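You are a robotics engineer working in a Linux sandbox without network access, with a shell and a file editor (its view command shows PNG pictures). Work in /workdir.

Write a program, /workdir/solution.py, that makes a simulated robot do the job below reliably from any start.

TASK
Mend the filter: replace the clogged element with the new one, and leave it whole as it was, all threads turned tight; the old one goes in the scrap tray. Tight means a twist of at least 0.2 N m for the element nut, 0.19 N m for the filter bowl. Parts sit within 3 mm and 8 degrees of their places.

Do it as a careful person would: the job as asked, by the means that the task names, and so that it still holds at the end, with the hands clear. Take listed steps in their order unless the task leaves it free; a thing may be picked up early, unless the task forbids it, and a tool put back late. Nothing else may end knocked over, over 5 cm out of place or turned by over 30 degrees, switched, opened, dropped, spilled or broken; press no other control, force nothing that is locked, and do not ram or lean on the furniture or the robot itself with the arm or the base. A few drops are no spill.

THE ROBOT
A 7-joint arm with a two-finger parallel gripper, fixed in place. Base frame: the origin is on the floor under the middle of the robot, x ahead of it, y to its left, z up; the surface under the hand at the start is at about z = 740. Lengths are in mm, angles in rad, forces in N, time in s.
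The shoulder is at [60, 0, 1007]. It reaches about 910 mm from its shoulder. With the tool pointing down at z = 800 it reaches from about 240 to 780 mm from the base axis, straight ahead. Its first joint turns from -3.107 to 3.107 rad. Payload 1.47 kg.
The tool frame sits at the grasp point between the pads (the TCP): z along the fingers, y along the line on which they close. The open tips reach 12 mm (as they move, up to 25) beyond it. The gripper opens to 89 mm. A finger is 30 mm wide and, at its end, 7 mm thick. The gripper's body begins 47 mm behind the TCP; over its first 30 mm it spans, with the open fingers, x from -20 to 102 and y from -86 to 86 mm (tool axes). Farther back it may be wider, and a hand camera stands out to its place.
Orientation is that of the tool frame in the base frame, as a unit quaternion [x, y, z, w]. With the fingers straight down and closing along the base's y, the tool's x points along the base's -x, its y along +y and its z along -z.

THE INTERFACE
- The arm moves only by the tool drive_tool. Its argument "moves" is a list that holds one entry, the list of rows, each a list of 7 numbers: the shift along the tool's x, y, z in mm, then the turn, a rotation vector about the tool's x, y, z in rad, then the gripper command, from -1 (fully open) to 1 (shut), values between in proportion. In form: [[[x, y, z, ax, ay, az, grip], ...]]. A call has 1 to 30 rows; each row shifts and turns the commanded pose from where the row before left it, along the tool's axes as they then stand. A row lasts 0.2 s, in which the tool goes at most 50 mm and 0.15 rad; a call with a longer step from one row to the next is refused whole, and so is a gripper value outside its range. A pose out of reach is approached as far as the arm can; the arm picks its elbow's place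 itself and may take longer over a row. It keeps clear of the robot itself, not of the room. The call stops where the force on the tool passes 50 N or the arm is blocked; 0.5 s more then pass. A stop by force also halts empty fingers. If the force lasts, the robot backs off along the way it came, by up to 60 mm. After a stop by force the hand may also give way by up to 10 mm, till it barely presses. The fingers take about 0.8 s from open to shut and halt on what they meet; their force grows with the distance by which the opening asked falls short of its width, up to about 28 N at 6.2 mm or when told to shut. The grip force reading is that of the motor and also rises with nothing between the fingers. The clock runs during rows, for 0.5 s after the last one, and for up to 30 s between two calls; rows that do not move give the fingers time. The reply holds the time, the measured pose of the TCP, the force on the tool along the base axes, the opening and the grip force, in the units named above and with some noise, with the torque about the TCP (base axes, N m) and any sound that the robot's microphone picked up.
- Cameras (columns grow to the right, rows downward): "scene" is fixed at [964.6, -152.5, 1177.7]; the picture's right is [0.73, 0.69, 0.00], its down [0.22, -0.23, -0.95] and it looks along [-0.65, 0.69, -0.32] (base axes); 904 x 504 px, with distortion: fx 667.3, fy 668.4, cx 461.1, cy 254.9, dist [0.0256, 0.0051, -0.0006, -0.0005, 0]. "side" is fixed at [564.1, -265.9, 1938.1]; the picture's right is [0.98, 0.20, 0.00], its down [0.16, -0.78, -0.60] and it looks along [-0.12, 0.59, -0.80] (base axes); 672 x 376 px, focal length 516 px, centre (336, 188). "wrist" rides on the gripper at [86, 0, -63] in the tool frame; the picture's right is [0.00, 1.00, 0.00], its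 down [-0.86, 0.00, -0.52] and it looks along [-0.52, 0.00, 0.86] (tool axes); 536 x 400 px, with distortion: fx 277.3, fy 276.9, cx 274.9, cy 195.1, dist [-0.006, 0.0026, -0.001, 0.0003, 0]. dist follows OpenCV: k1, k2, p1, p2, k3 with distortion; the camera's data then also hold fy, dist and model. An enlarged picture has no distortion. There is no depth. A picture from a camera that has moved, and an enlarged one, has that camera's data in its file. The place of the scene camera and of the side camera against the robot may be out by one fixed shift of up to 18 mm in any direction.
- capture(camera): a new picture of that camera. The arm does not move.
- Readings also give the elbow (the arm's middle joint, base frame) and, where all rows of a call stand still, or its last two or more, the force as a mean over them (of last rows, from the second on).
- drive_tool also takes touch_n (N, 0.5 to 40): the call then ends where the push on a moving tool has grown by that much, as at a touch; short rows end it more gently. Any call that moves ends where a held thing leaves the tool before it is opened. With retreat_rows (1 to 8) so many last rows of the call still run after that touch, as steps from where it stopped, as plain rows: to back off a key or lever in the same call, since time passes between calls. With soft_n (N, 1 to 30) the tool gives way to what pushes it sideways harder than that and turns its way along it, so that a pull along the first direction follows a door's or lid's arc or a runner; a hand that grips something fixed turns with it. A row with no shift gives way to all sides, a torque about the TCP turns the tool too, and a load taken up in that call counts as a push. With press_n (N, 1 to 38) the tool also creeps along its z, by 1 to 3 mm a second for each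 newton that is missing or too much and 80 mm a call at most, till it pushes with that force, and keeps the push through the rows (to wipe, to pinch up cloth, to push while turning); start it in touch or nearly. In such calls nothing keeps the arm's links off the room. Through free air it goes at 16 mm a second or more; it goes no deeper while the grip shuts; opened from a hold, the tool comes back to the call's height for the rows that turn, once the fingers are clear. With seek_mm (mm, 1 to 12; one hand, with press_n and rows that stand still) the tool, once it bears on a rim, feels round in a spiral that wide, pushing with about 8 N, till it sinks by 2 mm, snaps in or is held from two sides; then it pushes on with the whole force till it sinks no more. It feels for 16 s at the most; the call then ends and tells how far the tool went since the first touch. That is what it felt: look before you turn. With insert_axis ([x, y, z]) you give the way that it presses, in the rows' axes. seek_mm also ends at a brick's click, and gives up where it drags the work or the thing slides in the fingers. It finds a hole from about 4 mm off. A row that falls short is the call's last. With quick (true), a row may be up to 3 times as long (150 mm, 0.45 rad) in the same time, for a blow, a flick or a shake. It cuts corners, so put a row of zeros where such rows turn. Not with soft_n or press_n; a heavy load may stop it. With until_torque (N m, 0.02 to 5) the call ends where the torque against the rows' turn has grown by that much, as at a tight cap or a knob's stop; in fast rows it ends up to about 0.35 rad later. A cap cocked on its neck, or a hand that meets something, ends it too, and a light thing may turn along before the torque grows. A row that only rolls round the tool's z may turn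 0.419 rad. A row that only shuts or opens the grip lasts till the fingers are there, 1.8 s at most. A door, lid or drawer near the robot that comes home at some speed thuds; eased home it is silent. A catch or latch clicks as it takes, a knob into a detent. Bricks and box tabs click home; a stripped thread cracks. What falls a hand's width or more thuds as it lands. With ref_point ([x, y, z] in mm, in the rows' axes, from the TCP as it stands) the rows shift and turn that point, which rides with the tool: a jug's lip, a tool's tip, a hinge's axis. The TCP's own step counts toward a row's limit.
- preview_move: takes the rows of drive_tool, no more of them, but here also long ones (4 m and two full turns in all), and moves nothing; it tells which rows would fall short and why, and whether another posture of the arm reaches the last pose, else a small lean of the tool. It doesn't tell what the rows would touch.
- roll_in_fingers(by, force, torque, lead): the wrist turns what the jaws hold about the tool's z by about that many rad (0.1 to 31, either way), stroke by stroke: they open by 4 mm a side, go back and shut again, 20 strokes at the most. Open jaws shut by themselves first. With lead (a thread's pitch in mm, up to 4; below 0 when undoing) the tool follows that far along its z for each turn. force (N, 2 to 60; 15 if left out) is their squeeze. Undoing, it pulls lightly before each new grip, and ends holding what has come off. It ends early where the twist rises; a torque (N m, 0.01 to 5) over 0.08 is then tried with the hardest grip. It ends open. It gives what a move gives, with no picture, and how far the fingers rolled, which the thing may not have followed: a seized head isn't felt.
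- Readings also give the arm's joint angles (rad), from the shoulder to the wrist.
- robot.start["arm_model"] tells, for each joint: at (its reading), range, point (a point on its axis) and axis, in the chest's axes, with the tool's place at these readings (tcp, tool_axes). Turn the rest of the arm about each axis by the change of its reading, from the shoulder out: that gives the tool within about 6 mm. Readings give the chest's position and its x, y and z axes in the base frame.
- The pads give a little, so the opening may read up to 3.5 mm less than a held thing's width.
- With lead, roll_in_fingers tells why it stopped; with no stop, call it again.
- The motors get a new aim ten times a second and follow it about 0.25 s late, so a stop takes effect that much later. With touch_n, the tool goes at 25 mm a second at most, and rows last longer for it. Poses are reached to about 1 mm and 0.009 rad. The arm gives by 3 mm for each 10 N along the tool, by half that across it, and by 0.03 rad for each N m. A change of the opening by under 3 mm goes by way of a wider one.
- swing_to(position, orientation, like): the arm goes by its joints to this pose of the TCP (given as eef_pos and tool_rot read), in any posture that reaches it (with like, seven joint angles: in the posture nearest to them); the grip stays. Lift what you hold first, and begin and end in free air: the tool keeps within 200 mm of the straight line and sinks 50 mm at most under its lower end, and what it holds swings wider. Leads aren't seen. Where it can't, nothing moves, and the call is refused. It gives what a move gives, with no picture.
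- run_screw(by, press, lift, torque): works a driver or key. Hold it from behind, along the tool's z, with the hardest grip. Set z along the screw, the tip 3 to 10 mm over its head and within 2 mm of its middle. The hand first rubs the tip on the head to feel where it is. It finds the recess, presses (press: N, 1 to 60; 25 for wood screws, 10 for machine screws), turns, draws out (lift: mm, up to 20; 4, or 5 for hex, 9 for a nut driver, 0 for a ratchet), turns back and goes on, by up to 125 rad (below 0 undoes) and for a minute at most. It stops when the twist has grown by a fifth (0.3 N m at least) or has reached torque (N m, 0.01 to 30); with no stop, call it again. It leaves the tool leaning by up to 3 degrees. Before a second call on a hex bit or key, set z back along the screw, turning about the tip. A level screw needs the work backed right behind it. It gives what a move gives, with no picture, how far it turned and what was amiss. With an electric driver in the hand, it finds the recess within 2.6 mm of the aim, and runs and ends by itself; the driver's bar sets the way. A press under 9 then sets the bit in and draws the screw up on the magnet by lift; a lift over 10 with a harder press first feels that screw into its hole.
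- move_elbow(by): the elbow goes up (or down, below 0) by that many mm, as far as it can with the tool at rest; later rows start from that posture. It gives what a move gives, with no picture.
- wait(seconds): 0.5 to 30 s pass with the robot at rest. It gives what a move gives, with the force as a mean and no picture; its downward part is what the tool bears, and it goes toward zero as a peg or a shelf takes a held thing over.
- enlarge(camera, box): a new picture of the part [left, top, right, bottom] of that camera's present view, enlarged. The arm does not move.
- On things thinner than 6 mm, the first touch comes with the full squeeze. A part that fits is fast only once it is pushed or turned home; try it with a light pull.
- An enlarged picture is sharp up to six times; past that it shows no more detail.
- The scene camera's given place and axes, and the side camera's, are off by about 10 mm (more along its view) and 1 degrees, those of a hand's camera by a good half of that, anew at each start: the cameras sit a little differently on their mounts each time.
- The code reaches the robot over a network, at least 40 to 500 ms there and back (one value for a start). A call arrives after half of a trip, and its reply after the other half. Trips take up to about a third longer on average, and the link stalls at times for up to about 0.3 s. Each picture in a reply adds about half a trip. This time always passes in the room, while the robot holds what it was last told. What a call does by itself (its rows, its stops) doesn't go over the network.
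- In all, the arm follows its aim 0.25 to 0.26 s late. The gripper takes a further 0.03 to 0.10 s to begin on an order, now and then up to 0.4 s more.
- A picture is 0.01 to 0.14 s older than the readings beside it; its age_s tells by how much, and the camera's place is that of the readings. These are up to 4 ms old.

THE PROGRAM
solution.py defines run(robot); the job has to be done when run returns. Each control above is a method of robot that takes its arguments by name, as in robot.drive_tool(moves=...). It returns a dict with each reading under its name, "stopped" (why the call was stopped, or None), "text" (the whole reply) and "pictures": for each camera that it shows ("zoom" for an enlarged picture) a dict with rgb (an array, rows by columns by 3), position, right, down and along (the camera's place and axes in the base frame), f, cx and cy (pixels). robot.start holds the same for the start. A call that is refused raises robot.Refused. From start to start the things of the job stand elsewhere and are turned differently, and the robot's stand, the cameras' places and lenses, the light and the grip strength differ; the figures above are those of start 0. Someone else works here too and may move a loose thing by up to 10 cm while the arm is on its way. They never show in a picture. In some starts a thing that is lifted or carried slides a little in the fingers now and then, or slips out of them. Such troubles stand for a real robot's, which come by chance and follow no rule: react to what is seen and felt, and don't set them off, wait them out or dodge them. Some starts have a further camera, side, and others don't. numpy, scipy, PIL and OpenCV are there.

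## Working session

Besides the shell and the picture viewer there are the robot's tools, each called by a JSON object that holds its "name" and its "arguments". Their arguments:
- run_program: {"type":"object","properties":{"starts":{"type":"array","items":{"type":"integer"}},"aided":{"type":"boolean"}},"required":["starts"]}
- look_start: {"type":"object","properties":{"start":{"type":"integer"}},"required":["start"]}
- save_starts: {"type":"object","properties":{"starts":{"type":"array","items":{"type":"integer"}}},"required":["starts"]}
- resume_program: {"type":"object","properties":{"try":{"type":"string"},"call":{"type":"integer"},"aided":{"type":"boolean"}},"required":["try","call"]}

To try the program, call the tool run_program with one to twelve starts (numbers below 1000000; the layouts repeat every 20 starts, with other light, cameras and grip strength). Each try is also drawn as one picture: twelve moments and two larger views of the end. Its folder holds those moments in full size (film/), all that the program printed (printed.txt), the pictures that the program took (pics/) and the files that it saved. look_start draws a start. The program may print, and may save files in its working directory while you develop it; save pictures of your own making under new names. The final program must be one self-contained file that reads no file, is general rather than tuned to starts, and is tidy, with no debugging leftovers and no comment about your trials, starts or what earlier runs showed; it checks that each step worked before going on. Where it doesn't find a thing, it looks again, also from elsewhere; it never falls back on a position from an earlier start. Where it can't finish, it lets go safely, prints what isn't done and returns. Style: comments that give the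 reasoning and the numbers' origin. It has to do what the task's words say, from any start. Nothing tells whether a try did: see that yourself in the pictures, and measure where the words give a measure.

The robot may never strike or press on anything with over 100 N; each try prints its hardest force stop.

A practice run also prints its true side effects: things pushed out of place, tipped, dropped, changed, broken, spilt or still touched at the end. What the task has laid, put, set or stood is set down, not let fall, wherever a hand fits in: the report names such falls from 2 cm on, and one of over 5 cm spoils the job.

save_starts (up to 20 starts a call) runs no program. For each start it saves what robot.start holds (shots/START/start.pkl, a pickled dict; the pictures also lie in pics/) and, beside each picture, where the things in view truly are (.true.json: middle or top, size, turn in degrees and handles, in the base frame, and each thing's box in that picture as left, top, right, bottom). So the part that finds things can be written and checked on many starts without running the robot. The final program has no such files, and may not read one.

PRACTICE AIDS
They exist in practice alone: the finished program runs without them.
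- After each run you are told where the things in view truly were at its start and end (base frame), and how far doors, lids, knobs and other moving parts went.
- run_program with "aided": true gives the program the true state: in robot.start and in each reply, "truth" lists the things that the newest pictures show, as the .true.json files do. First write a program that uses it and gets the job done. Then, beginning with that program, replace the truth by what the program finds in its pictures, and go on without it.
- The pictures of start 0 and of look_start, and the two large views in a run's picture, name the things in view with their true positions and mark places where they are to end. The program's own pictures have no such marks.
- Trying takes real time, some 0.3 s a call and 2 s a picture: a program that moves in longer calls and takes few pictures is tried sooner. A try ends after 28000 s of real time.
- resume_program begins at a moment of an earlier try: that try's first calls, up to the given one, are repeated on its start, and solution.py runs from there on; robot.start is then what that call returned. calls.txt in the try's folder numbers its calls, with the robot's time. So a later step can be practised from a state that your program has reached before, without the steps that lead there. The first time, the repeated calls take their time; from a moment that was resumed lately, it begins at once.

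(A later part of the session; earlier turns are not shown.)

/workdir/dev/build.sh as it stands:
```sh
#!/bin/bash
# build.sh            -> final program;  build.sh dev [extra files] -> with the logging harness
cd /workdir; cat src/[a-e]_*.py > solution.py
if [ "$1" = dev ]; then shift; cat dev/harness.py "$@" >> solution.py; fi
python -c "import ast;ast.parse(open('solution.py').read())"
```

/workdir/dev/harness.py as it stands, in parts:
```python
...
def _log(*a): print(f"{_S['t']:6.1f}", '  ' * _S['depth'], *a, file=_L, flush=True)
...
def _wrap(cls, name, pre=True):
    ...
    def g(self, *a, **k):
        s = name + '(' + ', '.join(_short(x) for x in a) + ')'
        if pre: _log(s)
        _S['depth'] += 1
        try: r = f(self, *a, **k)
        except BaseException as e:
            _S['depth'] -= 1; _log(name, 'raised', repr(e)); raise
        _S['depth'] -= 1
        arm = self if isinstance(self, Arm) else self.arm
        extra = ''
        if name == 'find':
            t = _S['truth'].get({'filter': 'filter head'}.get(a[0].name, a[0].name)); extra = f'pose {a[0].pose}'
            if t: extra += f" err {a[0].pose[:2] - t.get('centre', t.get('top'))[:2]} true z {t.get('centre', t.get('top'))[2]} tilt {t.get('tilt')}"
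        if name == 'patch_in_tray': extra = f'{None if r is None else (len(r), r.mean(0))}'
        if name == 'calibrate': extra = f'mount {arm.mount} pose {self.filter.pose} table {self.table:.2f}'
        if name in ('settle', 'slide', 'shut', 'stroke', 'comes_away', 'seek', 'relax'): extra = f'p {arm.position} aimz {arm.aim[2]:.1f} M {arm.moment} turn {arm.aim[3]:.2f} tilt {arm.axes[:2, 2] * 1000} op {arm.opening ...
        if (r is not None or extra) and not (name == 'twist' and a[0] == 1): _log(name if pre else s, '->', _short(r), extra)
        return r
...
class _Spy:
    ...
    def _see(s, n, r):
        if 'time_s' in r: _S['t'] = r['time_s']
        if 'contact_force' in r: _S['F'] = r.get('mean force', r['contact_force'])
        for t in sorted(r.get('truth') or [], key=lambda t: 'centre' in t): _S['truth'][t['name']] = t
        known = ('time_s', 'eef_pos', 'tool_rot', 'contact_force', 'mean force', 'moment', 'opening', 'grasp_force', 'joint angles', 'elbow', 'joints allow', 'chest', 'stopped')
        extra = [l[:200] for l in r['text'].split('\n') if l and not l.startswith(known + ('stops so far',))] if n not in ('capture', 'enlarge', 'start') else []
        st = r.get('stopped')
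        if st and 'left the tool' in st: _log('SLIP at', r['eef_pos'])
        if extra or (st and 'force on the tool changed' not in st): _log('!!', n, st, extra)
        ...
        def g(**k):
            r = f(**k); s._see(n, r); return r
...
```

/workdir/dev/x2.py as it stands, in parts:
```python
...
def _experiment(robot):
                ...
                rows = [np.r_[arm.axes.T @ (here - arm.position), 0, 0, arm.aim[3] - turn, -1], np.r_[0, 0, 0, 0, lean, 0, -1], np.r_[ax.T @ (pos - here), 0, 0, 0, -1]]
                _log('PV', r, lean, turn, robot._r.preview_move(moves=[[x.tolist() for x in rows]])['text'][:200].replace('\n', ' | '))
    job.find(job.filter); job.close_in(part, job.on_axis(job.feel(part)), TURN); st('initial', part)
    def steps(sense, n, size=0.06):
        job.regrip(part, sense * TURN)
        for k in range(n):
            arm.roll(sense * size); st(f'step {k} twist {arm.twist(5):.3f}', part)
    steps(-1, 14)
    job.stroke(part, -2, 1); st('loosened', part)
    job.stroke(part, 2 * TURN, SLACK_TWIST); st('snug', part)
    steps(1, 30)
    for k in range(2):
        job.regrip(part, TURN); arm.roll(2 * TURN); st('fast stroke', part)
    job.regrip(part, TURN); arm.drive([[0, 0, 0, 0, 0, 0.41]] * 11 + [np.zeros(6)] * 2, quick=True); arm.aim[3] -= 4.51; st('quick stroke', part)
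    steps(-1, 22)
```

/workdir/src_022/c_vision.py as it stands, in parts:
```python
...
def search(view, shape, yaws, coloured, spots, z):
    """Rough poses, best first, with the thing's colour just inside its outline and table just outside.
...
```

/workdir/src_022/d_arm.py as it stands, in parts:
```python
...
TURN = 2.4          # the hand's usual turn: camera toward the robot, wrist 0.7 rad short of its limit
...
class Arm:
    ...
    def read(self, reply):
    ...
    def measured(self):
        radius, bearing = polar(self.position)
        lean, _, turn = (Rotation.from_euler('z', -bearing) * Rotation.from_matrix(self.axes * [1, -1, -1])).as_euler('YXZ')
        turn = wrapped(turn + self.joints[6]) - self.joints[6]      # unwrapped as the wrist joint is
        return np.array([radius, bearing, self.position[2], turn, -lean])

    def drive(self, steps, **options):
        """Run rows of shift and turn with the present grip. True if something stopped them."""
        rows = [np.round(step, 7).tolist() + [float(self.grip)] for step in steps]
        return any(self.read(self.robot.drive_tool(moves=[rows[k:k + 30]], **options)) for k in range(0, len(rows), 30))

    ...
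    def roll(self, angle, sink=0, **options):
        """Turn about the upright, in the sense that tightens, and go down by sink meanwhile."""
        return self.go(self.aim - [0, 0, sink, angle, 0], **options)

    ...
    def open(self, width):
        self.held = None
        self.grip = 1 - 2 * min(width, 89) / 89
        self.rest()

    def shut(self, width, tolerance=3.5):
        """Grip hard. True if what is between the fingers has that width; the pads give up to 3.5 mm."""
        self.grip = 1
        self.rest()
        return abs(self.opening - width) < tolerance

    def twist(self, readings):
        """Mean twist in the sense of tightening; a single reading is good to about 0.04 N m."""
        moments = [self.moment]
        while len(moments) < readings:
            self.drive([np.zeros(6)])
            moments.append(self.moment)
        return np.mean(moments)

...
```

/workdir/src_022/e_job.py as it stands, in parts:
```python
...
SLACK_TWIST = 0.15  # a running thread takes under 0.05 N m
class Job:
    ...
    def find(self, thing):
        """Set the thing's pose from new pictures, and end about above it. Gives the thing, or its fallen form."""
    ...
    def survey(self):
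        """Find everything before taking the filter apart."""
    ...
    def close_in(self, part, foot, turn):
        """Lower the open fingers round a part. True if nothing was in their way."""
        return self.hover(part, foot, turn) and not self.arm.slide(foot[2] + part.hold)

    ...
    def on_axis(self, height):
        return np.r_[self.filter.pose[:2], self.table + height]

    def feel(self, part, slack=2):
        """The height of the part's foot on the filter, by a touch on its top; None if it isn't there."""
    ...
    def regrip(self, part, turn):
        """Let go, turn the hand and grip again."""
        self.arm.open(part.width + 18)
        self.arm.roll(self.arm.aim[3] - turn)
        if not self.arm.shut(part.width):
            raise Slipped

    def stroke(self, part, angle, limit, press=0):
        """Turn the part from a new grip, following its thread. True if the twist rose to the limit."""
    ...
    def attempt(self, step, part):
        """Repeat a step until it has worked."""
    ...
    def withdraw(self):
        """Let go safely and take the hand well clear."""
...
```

```bash
cd /workdir && cat > dev/x7.py <<'EOF'

def _experiment(robot):
    # how far past its seat does each way of tightening take the nut?
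    job = Job(robot); arm = job.arm; T = _S['truth']; part = job.nut
    job.survey(); job.attempt(job.remove, job.bowl)
    job.find(job.filter); job.close_in(part, job.on_axis(job.feel(part)), TURN)
    def yaw():
        r = robot.capture(camera='wrist'); return T['filter head']['yaw'] - T[part.name]['yaw']
    y0 = yaw()
    def st(tag): _log('ST', tag, 'past', (yaw() - y0 + 180) % 360 - 180, 'op', arm.opening, 'head', T['filter head']['centre'][:2], T['filter head']['yaw'])
    def reset():
        job.close_in(part, job.on_axis(part.seat), TURN)
        job.stroke(part, -2.4, 1); st('loosened')
        job.stroke(part, 2 * TURN, SLACK_TWIST); st('snug')
        arm.open(part.width + 22)
    # A: present method
    reset()
    job.close_in(part, job.on_axis(part.seat), TURN); zero = arm.twist(12); arm.shut(part.width)
    _log('GRIP', robot.wait(seconds=0.5)['grasp_force'], 'zero', zero)
    for k in range(30):
        arm.roll(0.06); st(f'A step {k} twist {arm.twist(5) - zero:.3f}')
    for k in range(5):
        job.stroke(part, 2 * TURN, 0.6); st(f'A brisk {k}')
    # B: the built-in
    reset(); job.close_in(part, job.on_axis(part.seat), TURN)
    for k in range(4):
        r = robot.roll_in_fingers(by=3, force=60, torque=0.36, lead=1); arm.read(r); arm.aim = arm.measured(); arm.grip = -0.1; st(f'B roll {k}')
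    # C: short jerks from fresh grips
    reset(); job.close_in(part, job.on_axis(part.seat), TURN)
    for k in range(14):
        arm.open(part.width + 8); arm.shut(part.width); op = arm.opening
        arm.roll(0.33); st(f'C jerk {k} from {op}')
    # D: continuous at full speed with a press
    for k in range(3):
        job.regrip(part, TURN); arm.drive([[0, 0, 0, 0, 0, 0.44]] * 10 + [np.zeros(6)] * 2, quick=True); arm.aim[3] -= 4.4; st(f'D quick {k}')
    # E: slow continuous
    reset(); job.close_in(part, job.on_axis(part.seat), TURN)
    for k, size in enumerate((0.03, 0.08, 0.16, 0.3, 0.41)):
        job.regrip(part, TURN); n = min(int(4.5 / size), 60); arm.drive([[0, 0, 0, 0, 0, size]] * n + [np.zeros(6)] * 2); arm.aim[3] -= n * size; st(f'E speed {size}')
    arm.open(part.width + 22); job.withdraw()
EOF
dev/build.sh dev dev/x7.py && echo ok
```

```text
ok
```

{"name": "run_program", "arguments": {"starts": [74,77,78,79,62,65,80,81,83,84,86,87], "aided": true}}

```text
start 74: the program ran to its end; ended at 1015 s after 537 calls; force stops 0; side effects: none; picture: runs/023_start74/film.png
truly, at the start (base frame, mm): filter head middle [414.0, 400.0, 787.0], turned -126.0 degrees; new element middle [564.0, 332.0, 759.0], turned 11.0 degrees; element nut middle [414.0, 400.0, 829.0], turned -126.0 degrees; filter bowl middle [414.0, 400.0, 819.0], turned -126.0 degrees; clogged element middle [414.0, 400.0, 803.0], turned -126.0 degrees; scrap tray top [275.0, 684.0, 744.0], turned -45.0 degrees
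truly, at the end (base frame, mm): filter head middle [415.0, 400.0, 787.0], turned -127.0 degrees; new element middle [564.0, 332.0, 759.0], turned 11.0 degrees; element nut middle [415.0, 400.0, 829.0], turned -173.0 degrees; filter bowl middle [285.0, 491.0, 785.0], turned 43.0 degrees; clogged element middle [415.0, 400.0, 803.0], turned -127.0 degrees; scrap tray top [275.0, 684.0, 744.0], turned -45.0 degrees; filter leaflet middle [665.0, 523.0, 873.0], turned -44.0 degrees; scrap tray middle [275.0, 684.0, 755.0], turned -45.0 degrees

start 77: the program ran to its end; ended at 936 s after 540 calls; force stops 0; side effects: none; picture: runs/023_start77/film.png
truly, at the start (base frame, mm): filter head middle [581.0, 37.0, 787.0], turned -80.0 degrees; new element middle [561.0, -143.0, 759.0], turned 105.0 degrees; element nut middle [581.0, 37.0, 829.0], turned -80.0 degrees; filter bowl middle [581.0, 37.0, 819.0], turned -80.0 degrees; clogged element middle [581.0, 37.0, 803.0], turned -80.0 degrees; scrap tray top [578.0, 289.0, 744.0], turned -90.0 degrees
truly, at the end (base frame, mm): filter head middle [581.0, 37.0, 787.0], turned -81.0 degrees; new element middle [561.0, -143.0, 759.0], turned 105.0 degrees; element nut middle [581.0, 37.0, 829.0], turned -130.0 degrees; filter bowl middle [434.0, 0.0, 785.0], turned 56.0 degrees; clogged element middle [581.0, 37.0, 803.0], turned -81.0 degrees; scrap tray top [578.0, 289.0, 744.0], turned -90.0 degrees; filter leaflet middle [819.0, 93.0, 873.0], turned -75.0 degrees; scrap tray middle [578.0, 289.0, 755.0], turned -90.0 degrees

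start 78: the program ran to its end; ended at 1016 s after 537 calls; force stops 0; side effects: none; picture: runs/023_start78/film.png
truly, at the start (base frame, mm): filter head middle [587.0, 137.0, 787.0], turned -18.0 degrees; new element middle [500.0, -86.0, 759.0], turned 119.0 degrees; element nut middle [587.0, 137.0, 829.0], turned -18.0 degrees; filter bowl middle [587.0, 137.0, 819.0], turned -18.0 degrees; clogged element middle [587.0, 137.0, 803.0], turned -18.0 degrees; scrap tray top [578.0, 339.0, 744.0], turned -90.0 degrees
truly, at the end (base frame, mm): filter head middle [586.0, 136.0, 787.0], turned -19.0 degrees; new element middle [500.0, -86.0, 759.0], turned 119.0 degrees; element nut middle [586.0, 136.0, 829.0], turned -69.0 degrees; filter bowl middle [600.0, -25.0, 785.0], turned -141.0 degrees; clogged element middle [586.0, 136.0, 803.0], turned -19.0 degrees; scrap tray top [578.0, 339.0, 744.0], turned -90.0 degrees; scrap tray middle [578.0, 339.0, 755.0], turned -90.0 degrees; filter leaflet middle [863.0, 133.0, 873.0], turned -86.0 degrees

start 79: the program ran to its end; ended at 1005 s after 561 calls; force stops 0; side effects: none; picture: runs/023_start79/film.png
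truly, at the start (base frame, mm): filter head middle [601.0, -72.0, 787.0], turned -54.0 degrees; new element middle [456.0, -96.0, 759.0], turned 41.0 degrees; element nut middle [601.0, -72.0, 829.0], turned -54.0 degrees; filter bowl middle [601.0, -72.0, 819.0], turned -54.0 degrees; clogged element middle [601.0, -72.0, 803.0], turned -54.0 degrees; scrap tray top [578.0, 239.0, 744.0], turned -90.0 degrees
truly, at the end (base frame, mm): filter head middle [601.0, -72.0, 787.0], turned -54.0 degrees; new element middle [456.0, -96.0, 759.0], turned 41.0 degrees; element nut middle [601.0, -72.0, 829.0], turned -117.0 degrees; filter bowl middle [510.0, -205.0, 785.0], turned -118.0 degrees; clogged element middle [601.0, -72.0, 803.0], turned -55.0 degrees; scrap tray top [578.0, 239.0, 744.0], turned -90.0 degrees; filter leaflet middle [881.0, -49.0, 873.0], turned -75.0 degrees; scrap tray middle [578.0, 239.0, 755.0], turned -90.0 degrees

start 62: the program ran to its end; ended at 899 s after 551 calls; force stops 0; side effects: none; picture: runs/023_start62/film.png
truly, at the start (base frame, mm): filter head middle [363.0, 591.0, 787.0], turned 3.0 degrees; new element middle [480.0, 498.0, 759.0], turned -20.0 degrees; element nut middle [363.0, 591.0, 829.0], turned 3.0 degrees; filter bowl middle [363.0, 591.0, 819.0], turned 3.0 degrees; clogged element middle [363.0, 591.0, 803.0], turned 3.0 degrees; scrap tray top [169.0, 719.0, 744.0], turned -45.0 degrees; scrap tray middle [169.0, 719.0, 755.0], turned -45.0 degrees
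truly, at the end (base frame, mm): filter head middle [363.0, 590.0, 787.0], turned 2.0 degrees; new element middle [480.0, 498.0, 759.0], turned -20.0 degrees; element nut middle [363.0, 590.0, 829.0], turned -43.0 degrees; filter bowl middle [360.0, 441.0, 785.0], turned 158.0 degrees; clogged element middle [363.0, 590.0, 803.0], turned 2.0 degrees; scrap tray top [169.0, 719.0, 744.0], turned -45.0 degrees; scrap tray middle [169.0, 719.0, 755.0], turned -45.0 degrees; filter leaflet middle [572.0, 810.0, 873.0], turned -47.0 degrees

start 65: the program ran to its end; ended at 956 s after 535 calls; force stops 0; side effects: none; picture: runs/023_start65/film.png
truly, at the start (base frame, mm): filter head middle [366.0, 501.0, 787.0], turned -34.0 degrees; new element middle [463.0, 359.0, 759.0], turned -176.0 degrees; element nut middle [366.0, 501.0, 829.0], turned -34.0 degrees; filter bowl middle [366.0, 501.0, 819.0], turned -34.0 degrees; clogged element middle [366.0, 501.0, 803.0], turned -34.0 degrees; scrap tray top [275.0, 684.0, 744.0], turned -45.0 degrees
truly, at the end (base frame, mm): filter head middle [366.0, 501.0, 787.0], turned -35.0 degrees; new element middle [463.0, 359.0, 759.0], turned -176.0 degrees; element nut middle [366.0, 501.0, 829.0], turned -83.0 degrees; filter bowl middle [285.0, 375.0, 785.0], turned 81.0 degrees; clogged element middle [366.0, 501.0, 803.0], turned -35.0 degrees; scrap tray top [275.0, 684.0, 744.0], turned -45.0 degrees; scrap tray middle [275.0, 684.0, 755.0], turned -45.0 degrees; filter leaflet middle [617.0, 694.0, 873.0], turned -41.0 degrees

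start 80: the program ran to its end; ended at 1124 s after 551 calls; force stops 0; side effects: none; picture: runs/023_start80/film.png
truly, at the start (base frame, mm): filter head middle [307.0, 389.0, 787.0], turned -11.0 degrees; new element middle [578.0, 382.0, 759.0], turned 43.0 degrees; element nut middle [307.0, 389.0, 829.0], turned -11.0 degrees; filter bowl middle [307.0, 389.0, 819.0], turned -11.0 degrees; clogged element middle [307.0, 389.0, 803.0], turned -11.0 degrees; scrap tray top [240.0, 648.0, 744.0], turned -45.0 degrees
truly, at the end (base frame, mm): filter head middle [306.0, 388.0, 787.0], turned -13.0 degrees; new element middle [578.0, 382.0, 759.0], turned 43.0 degrees; element nut middle [306.0, 388.0, 829.0], turned -63.0 degrees; filter bowl middle [380.0, 529.0, 785.0], turned -81.0 degrees; clogged element middle [306.0, 388.0, 803.0], turned -13.0 degrees; scrap tray top [240.0, 648.0, 744.0], turned -45.0 degrees; scrap tray middle [240.0, 648.0, 755.0], turned -45.0 degrees

start 81: the program ran to its end; ended at 940 s after 535 calls; force stops 0; side effects: none; picture: runs/023_start81/film.png
truly, at the start (base frame, mm): filter head middle [396.0, 366.0, 787.0], turned -92.0 degrees; new element middle [634.0, 355.0, 759.0], turned 16.0 degrees; element nut middle [396.0, 366.0, 829.0], turned -92.0 degrees; filter bowl middle [396.0, 366.0, 819.0], turned -92.0 degrees; clogged element middle [396.0, 366.0, 803.0], turned -92.0 degrees; scrap tray top [240.0, 648.0, 744.0], turned -45.0 degrees
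truly, at the end (base frame, mm): filter head middle [396.0, 366.0, 787.0], turned -93.0 degrees; new element middle [634.0, 355.0, 759.0], turned 16.0 degrees; element nut middle [396.0, 366.0, 829.0], turned -139.0 degrees; filter bowl middle [245.0, 365.0, 785.0], turned -14.0 degrees; clogged element middle [396.0, 366.0, 803.0], turned -93.0 degrees; scrap tray top [240.0, 648.0, 744.0], turned -45.0 degrees; scrap tray middle [240.0, 648.0, 755.0], turned -45.0 degrees; filter leaflet middle [593.0, 717.0, 873.0], turned -60.0 degrees

start 83: the program ran to its end; ended at 879 s after 507 calls; force stops 0; side effects: none; picture: runs/023_start83/film.png
truly, at the start (base frame, mm): filter head middle [466.0, 45.0, 787.0], turned -71.0 degrees; new element middle [519.0, -120.0, 759.0], turned -152.0 degrees; element nut middle [466.0, 45.0, 829.0], turned -71.0 degrees; filter bowl middle [466.0, 45.0, 819.0], turned -71.0 degrees; clogged element middle [466.0, 45.0, 803.0], turned -71.0 degrees; scrap tray top [578.0, 239.0, 744.0], turned -90.0 degrees; scrap tray middle [578.0, 239.0, 755.0], turned -90.0 degrees
truly, at the end (base frame, mm): filter head middle [464.0, 44.0, 787.0], turned -72.0 degrees; new element middle [519.0, -120.0, 759.0], turned -152.0 degrees; element nut middle [464.0, 44.0, 829.0], turned -132.0 degrees; filter bowl middle [411.0, 220.0, 785.0], turned -60.0 degrees; clogged element middle [464.0, 44.0, 803.0], turned -72.0 degrees; scrap tray top [578.0, 239.0, 744.0], turned -90.0 degrees; scrap tray middle [578.0, 239.0, 755.0], turned -90.0 degrees; filter leaflet middle [732.0, -181.0, 873.0], turned -82.0 degrees

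start 84: the program ran to its end; ended at 1086 s after 539 calls; force stops 0; side effects: none; picture: runs/023_start84/film.png
truly, at the start (base frame, mm): filter head middle [418.0, -68.0, 787.0], turned -83.0 degrees; new element middle [623.0, -270.0, 759.0], turned -105.0 degrees; element nut middle [418.0, -68.0, 829.0], turned -83.0 degrees; filter bowl middle [418.0, -68.0, 819.0], turned -83.0 degrees; clogged element middle [418.0, -68.0, 803.0], turned -83.0 degrees; scrap tray top [578.0, 239.0, 744.0], turned -90.0 degrees
truly, at the end (base frame, mm): filter head middle [418.0, -68.0, 787.0], turned -84.0 degrees; new element middle [623.0, -270.0, 759.0], turned -105.0 degrees; element nut middle [418.0, -68.0, 829.0], turned -129.0 degrees; filter bowl middle [570.0, -70.0, 785.0], turned 24.0 degrees; clogged element middle [418.0, -68.0, 803.0], turned -85.0 degrees; scrap tray top [578.0, 239.0, 744.0], turned -90.0 degrees; scrap tray middle [578.0, 239.0, 755.0], turned -90.0 degrees; filter leaflet middle [817.0, -144.0, 873.0], turned -103.0 degrees

start 86: the program ran to its end; ended at 975 s after 546 calls; force stops 0; side effects: none; picture: runs/023_start86/film.png
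truly, at the start (base frame, mm): filter head middle [567.0, -2.0, 787.0], turned -90.0 degrees; new element middle [375.0, 191.0, 759.0], turned 46.0 degrees; element nut middle [567.0, -2.0, 829.0], turned -90.0 degrees; filter bowl middle [567.0, -2.0, 819.0], turned -90.0 degrees; clogged element middle [567.0, -2.0, 803.0], turned -90.0 degrees; scrap tray top [528.0, 339.0, 744.0], turned -90.0 degrees; filter leaflet middle [769.0, -17.0, 873.0], turned -96.0 degrees
truly, at the end (base frame, mm): filter head middle [565.0, -2.0, 787.0], turned -90.0 degrees; new element middle [375.0, 191.0, 759.0], turned 46.0 degrees; element nut middle [565.0, -2.0, 829.0], turned -134.0 degrees; filter bowl middle [416.0, -1.0, 785.0], turned 56.0 degrees; clogged element middle [565.0, -2.0, 803.0], turned -91.0 degrees; scrap tray top [528.0, 339.0, 744.0], turned -90.0 degrees; filter leaflet middle [769.0, -17.0, 873.0], turned -96.0 degrees; scrap tray middle [528.0, 339.0, 755.0], turned -90.0 degrees

start 87: the program ran to its end; ended at 951 s after 537 calls; force stops 0; side effects: none; picture: runs/023_start87/film.png
truly, at the start (base frame, mm): filter head middle [330.0, 429.0, 787.0], turned -36.0 degrees; new element middle [533.0, 486.0, 759.0], turned 97.0 degrees; element nut middle [330.0, 429.0, 829.0], turned -36.0 degrees; filter bowl middle [330.0, 429.0, 819.0], turned -36.0 degrees; clogged element middle [330.0, 429.0, 803.0], turned -36.0 degrees; scrap tray top [275.0, 684.0, 744.0], turned -45.0 degrees
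truly, at the end (base frame, mm): filter head middle [331.0, 429.0, 787.0], turned -37.0 degrees; new element middle [533.0, 486.0, 759.0], turned 97.0 degrees; element nut middle [331.0, 429.0, 829.0], turned -104.0 degrees; filter bowl middle [486.0, 320.0, 785.0], turned -31.0 degrees; clogged element middle [331.0, 429.0, 803.0], turned -37.0 degrees; scrap tray top [275.0, 684.0, 744.0], turned -45.0 degrees; scrap tray middle [275.0, 684.0, 755.0], turned -45.0 degrees; filter leaflet middle [645.0, 688.0, 873.0], turned -59.0 degrees
```

```bash
cd /workdir && cat > dev/t10.py <<'EOF'
import re,glob,sys,numpy as np
allp=[]
for f in sorted(glob.glob(f'runs/{sys.argv[1]}_start*/log.txt')):
    L=open(f).read().split('\n'); g=[l for l in L if 'GRIP' in l][0].split()
    rows={}
    for l in L:
        m=re.search(r'ST (\w) (\w+) .*?past (-?[\d.]+)',l)
        if m: rows.setdefault(m[1]+' '+m[2],[]).append(int(float(m[3])))
    tw=[(float(m[2]),float(m[1])) for l in L for m in [re.search(r'ST A step \d+ twist (\S+) past (\S+)',l)] if m]
    mv=[(b[0],b[1]) for a,b in zip(tw,tw[1:]) if b[0]-a[0]>=2]
    a=np.array(mv); allp+=mv
    k=(a[:,0]@a[:,1])/(a[:,0]@a[:,0])
    print(f.split('/')[1],'grip',g[2],f'k {k:.4f} -> 0.2 at {0.2/k:.0f}', 'peak',max(t[1] for t in tw))
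    for key,v in rows.items(): print('    ',key,v if 'step' not in key else v[-1])
a=np.array(allp); print(np.polyfit(a[:,0],a[:,1],1))
for lo in range(0,45,5):
    s=a[(a[:,0]>=lo)&(a[:,0]<lo+5)]
    if len(s): print(lo,len(s),s.mean(0))
EOF
python dev/t10.py 023; grep -h '!! roll' runs/023_start74/log.txt runs/023_start77/log.txt | cut -c1-300
```

```text
023_start62 grip 24.8 k 0.0079 -> 0.2 at 25 peak 0.228
     A step 33
     A brisk [34, 35, 37, 38, 39]
     B roll [38, 39, 39, 39]
     C jerk [38, 38, 38, 38, 38, 39, 39, 39, 39, 39, 39, 39, 39, 39]
     D quick [41, 42, 42]
     E speed [43, 44, 44, 44, 45]
023_start65 grip 28.1 k 0.0079 -> 0.2 at 25 peak 0.276
     A step 35
     A brisk [36, 38, 39, 41, 42]
     B roll [41, 41, 42, 42]
     C jerk [41, 44, 44, 44, 44, 44, 44, 44, 44, 44, 44, 44, 44, 45]
     D quick [45, 45, 46]
     E speed [46, 47, 48, 48, 48]
023_start74 grip 28.0 k 0.0077 -> 0.2 at 26 peak 0.287
     A step 34
     A brisk [36, 37, 38, 39, 41]
     B roll [40, 40, 41, 41]
     C jerk [40, 40, 40, 40, 40, 40, 40, 40, 40, 40, 40, 41, 41, 41]
     D quick [41, 42, 43]
     E speed [43, 44, 45, 46, 46]
023_start77 grip 27.6 k 0.0081 -> 0.2 at 25 peak 0.313
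     A step 39
     A brisk [40, 41, 43, 44, 46]
     B roll [45, 45, 45, 45]
     C jerk [44, 44, 45, 45, 45, 45, 45, 45, 45, 45, 45, 45, 45, 45]
     D quick [45, 45, 46]
     E speed [46, 47, 48, 48, 49]
023_start78 grip 27.6 k 0.0073 -> 0.2 at 27 peak 0.286
     A step 39
     A brisk [40, 41, 43, 44, 45]
     B roll [45, 46, 46, 46]
     C jerk [45, 45, 45, 45, 45, 45, 45, 46, 46, 46, 46, 46, 46, 46]
     D quick [47, 48, 48]
     E speed [48, 49, 50, 49, 50]
023_start79 grip 28.1 k 0.0090 -> 0.2 at 22 peak 0.221
     A step 27
     A brisk [28, 30, 31, 33, 34]
     B roll [33, 48, 61, 63]
     C jerk [62, 62, 62, 62, 62, 62, 62, 62, 62, 62, 62, 62, 62, 62]
     D quick [62, 62, 62]
     E speed [62, 63, 63, 63, 63]
023_start80 grip 27.9 k 0.0067 -> 0.2 at 30 peak 0.26
     A step 38
     A brisk [39, 41, 42, 43, 45]
     B roll [43, 44, 44, 47]
     C jerk [46, 46, 46, 46, 46, 46, 46, 46, 46, 47, 47, 47, 47, 47]
     D quick [47, 48, 47]
     E speed [47, 49, 49, 50, 50]
023_start81 grip 28.9 k 0.0079 -> 0.2 at 25 peak 0.233
     A step 32
     A brisk [34, 35, 37, 38, 39]
     B roll [38, 39, 39, 40]
     C jerk [39, 39, 39, 39, 39, 39, 39, 39, 39, 39, 39, 39, 38, 38]
     D quick [40, 41, 42]
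     E speed [42, 43, 44, 45, 46]
023_start83 grip 24.5 k 0.0077 -> 0.2 at 26 peak 0.264
     A step 33
     A brisk [35, 36, 37, 38, 38]
     B roll [38, 38, 38, 60]
     C jerk [59, 59, 59, 59, 59, 59, 59, 59, 59, 59, 59, 59, 60, 60]
     D quick [60, 59, 59]
     E speed [59, 60, 60, 60, 60]
023_start84 grip 27.8 k 0.0087 -> 0.2 at 23 peak 0.223
     A step 30
     A brisk [32, 33, 35, 36, 37]
     B roll [37, 37, 38, 38]
     C jerk [37, 38, 38, 38, 38, 38, 38, 38, 38, 38, 38, 38, 38, 38]
     D quick [39, 40, 41]
     E speed [41, 43, 44, 44, 45]
023_start86 grip 23.9 k 0.0085 -> 0.2 at 24 peak 0.212
     A step 28
     A brisk [30, 32, 33, 34, 35]
     B roll [34, 34, 35, 42]
     C jerk [41, 41, 41, 41, 41, 41, 41, 41, 41, 41, 41, 41, 41, 41]
     D quick [42, 42, 43]
     E speed [43, 44, 44, 45, 45]
023_start87 grip 28.3 k 0.0068 -> 0.2 at 29 peak 0.266
     A step 41
     A brisk [43, 44, 46, 47, 48]
     B roll [47, 61, 62, 67]
     C jerk [66, 66, 66, 66, 66, 66, 66, 66, 66, 66, 66, 66, 66, 66]
     D quick [66, 67, 66]
     E speed [66, 66, 67, 67, 67]
[0.0062436  0.03296044]
0 2 [3.5   0.071]
5 12 [7.5        0.08091667]
10 18 [12.          0.10438889]
15 22 [17.22727273  0.14345455]
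20 18 [22.44444444  0.16405556]
25 17 [26.70588235  0.19876471]
30 14 [31.64285714  0.2425    ]
35 6 [36.33333333  0.2645    ]
40 1 [40.     0.218]
 713.4  !! roll_in_fingers the twist at the wrist rose to the torque asked for ['fingers rolled: 0.384', 'strokes: 2']
 726.8  !! roll_in_fingers the twist at the wrist rose to the torque asked for ['fingers rolled: 0.017', 'strokes: 2']
 737.7  !! roll_in_fingers None ['fingers rolled: 3.002', 'strokes: 2']
 751.4  !! roll_in_fingers the twist at the wrist rose to the torque asked for ['fingers rolled: 0.035', 'strokes: 2']
 657.6  !! roll_in_fingers the twist at the wrist rose to the torque asked for ['fingers rolled: 0.017', 'strokes: 2']
 670.4  !! roll_in_fingers the twist at the wrist rose to the torque asked for ['fingers rolled: 0.017', 'strokes: 2']
 681.0  !! roll_in_fingers None ['fingers rolled: 3.002', 'strokes: 2']
 694.3  !! roll_in_fingers the twist at the wrist rose to the torque asked for ['fingers rolled: 0.017', 'strokes: 2']
```

```bash
cd /workdir && for s in 79 87 62; do echo == $s; grep -E "ST (loosened|snug|B|A brisk 4)|!! roll|stroke\(" runs/023_start$s/log.txt | tail -32 | cut -c1-190; done
```

```text
== 79
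 249.9      stroke(filter bowl, -4.80, 0.15) -> False p [601.9 -71.9 879.1] aimz 882.3 M -0.07 turn 2.40 tilt [2.66 0.97] op 33.5 F [-0.6, -0.1, 7.9]
 268.2      stroke(filter bowl, -4.80, 0.15) -> False p [601.7 -71.9 878.9] aimz 883.9 M -0.04 turn 2.40 tilt [ 0.97 -2.66] op 33.6 F [0.9, -0.1, 7.1]
 384.5  stroke(element nut, -2.40, 1) -> False p [601.9 -71.9 849.4] aimz 849.4 M 0.01 turn 0.00 tilt [6.25 3.6 ] op 27.1 F [4.7, 0.1, 0.2]
 384.5  ST loosened past -138.0 op 27.1 head [601.0, -72.0] -54.0
 395.7  stroke(element nut, 4.80, 0.15) -> True p [601.  -71.5 848.9] aimz 848.9 M -0.03 turn -0.16 tilt [2.27 1.69] op 25.5 F [-0.13, 0.16, 0.15]
 395.7  ST snug past 0.0 op 25.5 head [601.0, -72.0] -54.0
 577.1  stroke(element nut, 4.80, 0.60) -> False p [600.3 -72.7 847.6] aimz 848.2 M -0.04 turn -2.40 tilt [-2.51  1.31] op 26.4 F [3.3, 0.1, -3.3]
 595.5  stroke(element nut, 4.80, 0.60) -> False p [601.3 -71.7 847.4] aimz 847.5 M 0.05 turn -2.40 tilt [ 0.59 -1.91] op 26.9 F [1.6, -1.1, -0.5]
 614.6  stroke(element nut, 4.80, 0.60) -> False p [600.4 -72.7 847.4] aimz 846.7 M 0.04 turn -2.40 tilt [1.31 2.51] op 26.9 F [-1.7, -0.8, -4.0]
 633.8  stroke(element nut, 4.80, 0.60) -> False p [600.2 -72.5 847.4] aimz 845.9 M 0.14 turn -2.40 tilt [-3.22 -3.1 ] op 26.7 F [2.4, -2.2, 0.4]
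 651.1  stroke(element nut, 4.80, 0.60) -> False p [601.  -72.  847.3] aimz 845.2 M 0.1 turn -2.40 tilt [0. 0.] op 26.9 F [0.7, -2.1, 0.4]
 651.1  ST A brisk 4 past 34.0 op 26.9 head [601.0, -72.0] -54.0
 674.3  stroke(element nut, -2.40, 1) -> False p [601.1 -71.9 849.5] aimz 849.4 M -0.37 turn 0.00 tilt [0.14 1.99] op 26.5 F [0.9, 2.4, 1.3]
 674.3  ST loosened past 33.0 op 26.5 head [601.0, -72.0] -54.0
 681.2  stroke(element nut, 4.80, 0.15) -> True p [600.6 -71.6 848.9] aimz 848.9 M -0.04 turn 2.38 tilt [3.52 2.75] op 25.7 F [0.31, 0.29, 0.57]
 681.2  ST snug past 33.0 op 25.7 head [601.0, -72.0] -54.0
 701.1  !! roll_in_fingers the twist at the wrist rose to the torque asked for ['fingers rolled: 0.017', 'strokes: 2']
 701.1  ST B roll 0 past 33.0 op 39.1 head [601.0, -72.0] -54.0
 731.4  !! roll_in_fingers None ['fingers rolled: 3.002', 'strokes: 4']
 731.4  ST B roll 1 past 48.0 op 39.4 head [601.0, -72.0] -54.0
 745.6  !! roll_in_fingers the twist at the wrist rose to the torque asked for ['fingers rolled: 0.209', 'strokes: 2']
 745.6  ST B roll 2 past 61.0 op 38.8 head [601.0, -72.0] -54.0
 773.9  !! roll_in_fingers the twist at the wrist rose to the torque asked for ['fingers rolled: 2.478', 'strokes: 4']
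 773.9  ST B roll 3 past 63.0 op 38.8 head [601.0, -72.0] -54.0
 793.8  stroke(element nut, -2.40, 1) -> False p [601.  -72.1 849.4] aimz 849.4 M -0.19 turn 0.00 tilt [-2.14 -1.85] op 25.4 F [0.2, 0.4, -0.4]
 793.8  ST loosened past 62.0 op 25.4 head [601.0, -72.0] -54.0
 801.0  stroke(element nut, 4.80, 0.15) -> True p [601.2 -72.5 848.8] aimz 848.8 M 0.08 turn 2.40 tilt [0. 0.] op 26.3 F [-0.2, 0.27, -0.01]
 801.0  ST snug past 62.0 op 26.3 head [601.0, -72.0] -54.0
 914.6  stroke(element nut, -2.40, 1) -> False p [600.6 -72.1 849.3] aimz 849.4 M -0.18 turn 0.00 tilt [ 3.85 -2.27] op 25.7 F [0.5, 0.7, -0.2]
 914.6  ST loosened past 62.0 op 25.7 head [601.0, -72.0] -54.0
 921.7  stroke(element nut, 4.80, 0.15) -> True p [600.8 -71.9 849.3] aimz 849.3 M 0.06 turn 2.40 tilt [5.32 1.93] op 26.3 F [2.01, 0.08, 0.24]
 921.7  ST snug past 62.0 op 26.3 head [601.0, -72.0] -54.0
== 87
 207.4      stroke(filter bowl, -4.80, 0.15) -> False p [331.8 430.  878.9] aimz 882.3 M 0.0 turn 2.40 tilt [1.71 2.25] op 33.7 F [1.6, -1.4, 6.8]
 225.6      stroke(filter bowl, -4.80, 0.15) -> False p [332.3 430.4 879.2] aimz 883.9 M 0.0 turn 2.40 tilt [-1.98 -0.27] op 33.1 F [-0.3, -1.2, 5.7]
 321.9  stroke(element nut, -2.40, 1) -> False p [330.9 429.7 848.8] aimz 849.3 M 0.05 turn 0.00 tilt [0.79 2.72] op 26.4 F [0.3, -1.4, 0.6]
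 321.9  ST loosened past -138.0 op 26.4 head [331.0, 429.0] -36.0
 333.2  stroke(element nut, 4.80, 0.15) -> True p [330.3 428.8 848.8] aimz 848.8 M -0.06 turn 0.01 tilt [ 0.98 -1.74] op 27.0 F [0.1, 0.01, 0.2]
 333.2  ST snug past -1.0 op 27.0 head [331.0, 429.0] -36.0
 535.2  stroke(element nut, 4.80, 0.60) -> False p [330.6 430.7 847.5] aimz 848.1 M 0.37 turn -2.40 tilt [1.02 4.36] op 25.6 F [-2.6, 2.0, 0.1]
 554.1  stroke(element nut, 4.80, 0.60) -> False p [330.8 429.1 847.4] aimz 847.4 M 0.27 turn -2.40 tilt [-6.91 -2.06] op 25.5 F [-3.2, -2.5, 0.4]
 573.0  stroke(element nut, 4.80, 0.60) -> False p [330.8 429.  849.1] aimz 846.6 M 0.21 turn -2.40 tilt [-2.82 -0.25] op 26.0 F [-2.9, -3.3, 2.3]
 592.3  stroke(element nut, 4.80, 0.60) -> False p [331.  428.9 847.5] aimz 845.8 M 0.1 turn -2.40 tilt [-4.35  1.05] op 25.8 F [-2.4, -2.3, 0.2]
 611.5  stroke(element nut, 4.80, 0.60) -> False p [330.8 429.  847.1] aimz 845.1 M 0.06 turn -2.40 tilt [-1.53  1.29] op 26.1 F [-1.8, -0.5, -1.0]
 611.5  ST A brisk 4 past 48.0 op 26.1 head [331.0, 429.0] -36.0
 636.3  stroke(element nut, -2.40, 1) -> False p [330.5 428.7 847.4] aimz 849.3 M -0.18 turn 0.00 tilt [-1.75 -0.96] op 26.0 F [-1.9, 0.0, 0.6]
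 636.3  ST loosened past 47.0 op 26.0 head [331.0, 429.0] -36.0
 644.0  stroke(element nut, 4.80, 0.15) -> True p [331.  429.6 848.8] aimz 848.8 M 0.05 turn 2.40 tilt [ 2.51 -3.7 ] op 26.7 F [0.96, 0.55, 0.41]
 644.0  ST snug past 47.0 op 26.7 head [331.0, 429.0] -36.0
 665.9  !! roll_in_fingers the twist at the wrist rose to the torque asked for ['fingers rolled: 0.367', 'strokes: 2']
 665.9  ST B roll 0 past 47.0 op 39.4 head [331.0, 429.0] -36.0
 676.1  !! roll_in_fingers None ['fingers rolled: 3.002', 'strokes: 2']
 676.1  ST B roll 1 past 61.0 op 38.9 head [331.0, 429.0] -36.0
 690.4  !! roll_in_fingers the twist at the wrist rose to the torque asked for ['fingers rolled: 0.297', 'strokes: 2']
 690.4  ST B roll 2 past 62.0 op 40.9 head [331.0, 429.0] -36.0
 703.7  !! roll_in_fingers the twist at the wrist rose to the torque asked for ['fingers rolled: 0.017', 'strokes: 2']
 703.7  ST B roll 3 past 67.0 op 38.6 head [331.0, 429.0] -36.0
 727.1  stroke(element nut, -2.40, 1) -> False p [330.6 429.4 849. ] aimz 849.3 M -0.25 turn 0.00 tilt [-0.18  4.47] op 26.5 F [-1.0, 2.3, -0.8]
 727.1  ST loosened past 66.0 op 26.5 head [331.0, 429.0] -36.0
 734.8  stroke(element nut, 4.80, 0.15) -> True p [331.4 429.6 849. ] aimz 849.0 M -0.02 turn 2.24 tilt [7.99 0.42] op 25.7 F [2.19, 0.79, 0.57]
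 734.8  ST snug past 66.0 op 25.7 head [331.0, 429.0] -36.0
 859.2  stroke(element nut, -2.40, 1) -> False p [331.1 430.3 847.5] aimz 849.3 M -0.32 turn 0.00 tilt [3.51 1.92] op 26.5 F [0.3, 3.5, 0.7]
 859.2  ST loosened past 65.0 op 26.5 head [330.0, 429.0] -37.0
 867.0  stroke(element nut, 4.80, 0.15) -> True p [331.3 429.1 847.5] aimz 847.5 M -0.3 turn 2.36 tilt [3.97 0.44] op 26.6 F [1.9, 1.14, -0.23]
 867.0  ST snug past 65.0 op 26.6 head [330.0, 429.0] -37.0
== 62
 241.0      stroke(filter bowl, 2.40, 0.15) -> False p [363.1 591.1 880.6] aimz 880.0 M 0.07 turn 0.00 tilt [3.42 2.08] op 33.0 F [2.0, 2.1, 0.3]
 254.2      stroke(filter bowl, -4.80, 0.15) -> False p [362.3 590.6 881.5] aimz 881.6 M 0.03 turn 2.40 tilt [0. 0.] op 33.6 F [0.8, -0.7, 3.2]
 323.9  stroke(element nut, -2.40, 1) -> False p [363.1 590.8 849.6] aimz 849.4 M 0.0 turn 0.00 tilt [ 4.84 -4.08] op 25.7 F [3.1, 1.1, 0.6]
 323.9  ST loosened past -133.0 op 25.7 head [363.0, 591.0] 3.0
 334.5  stroke(element nut, 4.80, 0.15) -> True p [362.6 590.  848.8] aimz 848.8 M -0.02 turn 0.04 tilt [-3.84  2.3 ] op 26.3 F [-0.62, -1.56, 0.41]
 334.5  ST snug past 4.0 op 26.3 head [363.0, 591.0] 3.0
 510.5  stroke(element nut, 4.80, 0.60) -> False p [363.1 590.4 848.8] aimz 848.2 M 0.23 turn -2.40 tilt [ 1.6  -1.21] op 26.4 F [1.8, 1.8, -0.9]
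 527.9  stroke(element nut, 4.80, 0.60) -> False p [362.9 590.2 849.3] aimz 847.5 M 0.34 turn -2.40 tilt [2.42 3.19] op 26.4 F [3.0, 0.9, -0.5]
 545.1  stroke(element nut, 4.80, 0.60) -> False p [363.2 589.3 849.2] aimz 846.7 M 0.26 turn -2.40 tilt [ 1.59 -1.21] op 26.4 F [0.2, -2.2, 0.5]
 562.3  stroke(element nut, 4.80, 0.60) -> False p [362.9 590.2 849.2] aimz 845.9 M 0.31 turn -2.40 tilt [ 4.4  -0.82] op 26.0 F [0.5, 0.8, -0.1]
 579.7  stroke(element nut, 4.80, 0.60) -> False p [362.8 591.  848.8] aimz 845.2 M 0.33 turn -2.40 tilt [2.8  0.39] op 26.0 F [1.6, 0.0, 0.9]
 579.7  ST A brisk 4 past 39.0 op 26.0 head [363.0, 590.0] 3.0
 602.6  stroke(element nut, -2.40, 1) -> False p [362.8 590.1 849. ] aimz 849.4 M 0.03 turn 0.00 tilt [0. 0.] op 26.7 F [-0.6, 0.4, -0.4]
 602.6  ST loosened past 38.0 op 26.7 head [363.0, 590.0] 3.0
 609.5  stroke(element nut, 4.80, 0.15) -> True p [362.5 590.3 848.9] aimz 848.9 M -0.17 turn 2.37 tilt [0. 0.] op 26.6 F [-0.35, -0.21, 0.22]
 609.5  ST snug past 38.0 op 26.6 head [363.0, 590.0] 3.0
 630.5  !! roll_in_fingers the twist at the wrist rose to the torque asked for ['fingers rolled: 0.297', 'strokes: 2']
 630.5  ST B roll 0 past 38.0 op 41.4 head [363.0, 590.0] 3.0
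 640.6  !! roll_in_fingers None ['fingers rolled: 3.002', 'strokes: 2']
 640.6  ST B roll 1 past 39.0 op 39.2 head [363.0, 590.0] 3.0
 653.8  !! roll_in_fingers the twist at the wrist rose to the torque asked for ['fingers rolled: 0.035', 'strokes: 2']
 653.8  ST B roll 2 past 39.0 op 40.0 head [363.0, 590.0] 3.0
 666.7  !! roll_in_fingers the twist at the wrist rose to the torque asked for ['fingers rolled: 0.017', 'strokes: 2']
 666.7  ST B roll 3 past 39.0 op 39.0 head [363.0, 590.0] 3.0
 688.0  stroke(element nut, -2.40, 1) -> False p [362.6 590.  849. ] aimz 849.4 M 0.04 turn 0.00 tilt [-1.71 -1.04] op 26.9 F [0.6, 0.2, 0.2]
 688.0  ST loosened past 38.0 op 26.9 head [363.0, 590.0] 3.0
 695.0  stroke(element nut, 4.80, 0.15) -> True p [362.5 590.4 849. ] aimz 849.0 M -0.16 turn 2.38 tilt [1.97 0.34] op 26.8 F [0.08, 0.51, 0.29]
 695.0  ST snug past 38.0 op 26.8 head [363.0, 590.0] 3.0
 809.7  stroke(element nut, -2.40, 1) -> False p [362.9 589.9 847.5] aimz 849.4 M -0.07 turn 0.00 tilt [ 4.84 -4.07] op 26.4 F [2.4, -2.0, -0.3]
 809.7  ST loosened past 41.0 op 26.4 head [363.0, 590.0] 2.0
 816.5  stroke(element nut, 4.80, 0.15) -> True p [362.3 589.6 848. ] aimz 848.0 M -0.07 turn 2.39 tilt [ 0.34 -1.97] op 26.6 F [0.04, -0.2, 0.13]
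 816.5  ST snug past 41.0 op 26.6 head [363.0, 590.0] 2.0
```

```bash
cd /workdir && cat > dev/x8.py <<'EOF'

import os
def _experiment(robot):
    job = Job(robot); arm = job.arm; T = _S['truth']; part = job.nut
    n = int(os.getcwd().split('start')[-1]) if 'start' in os.getcwd() else None
    h = [t for t in robot.start['truth'] if t['name'] == 'filter head'][0]['centre']
    mode = {(601, -72): 0, (567, -2): 1, (418, -68): 2, (396, 366): 3, (363, 591): 0, (466, 45): 1, (414, 400): 2, (366, 501): 3, (581, 37): 0, (587, 137): 1, (307, 389): 2, (330, 429): 3}
    mode = min(mode.items(), key=lambda m: np.hypot(m[0][0] - h[0], m[0][1] - h[1]))[1]
    job.survey(); job.attempt(job.remove, job.bowl)
    job.find(job.filter); job.close_in(part, job.on_axis(job.feel(part)), TURN)
    def yaw():
        r = robot.capture(camera='wrist'); return T['filter head']['yaw'] - T[part.name]['yaw']
    y0 = yaw()
    def st(tag): _log('ST', mode, tag, 'past', (yaw() - y0 + 180) % 360 - 180, 'op', arm.opening, 'j7', arm.joints[6], 'p', arm.position, 'head', T['filter head']['centre'][:2], T['filter head']['yaw'])
    def rif(**k):
        r = robot.roll_in_fingers(**k); arm.read(r); arm.aim = arm.measured(); arm.grip = -0.1; st(f'roll {k}')
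    if mode == 0:
        for k in range(8): rif(by=3, force=60, torque=0.33, lead=1)
    if mode == 1:
        for k in range(10): rif(by=0.35, force=60, torque=0.8)
    if mode == 2:
        for k in range(8): rif(by=3, force=15, torque=0.33, lead=1)
    if mode == 3:
        arm.shut(part.width)
        for k in range(40):
            arm.drive([[0, 0, 0, 0, 0, 0.006]] * 8 + [np.zeros(6)]); arm.aim[3] -= 0.048; st(f'slow {k} M {arm.moment}')
        for k in range(8): rif(by=1, force=60, torque=0.45)
    arm.open(part.width + 22); job.withdraw()
EOF
dev/build.sh dev dev/x8.py && echo ok
```

```text
ok
```

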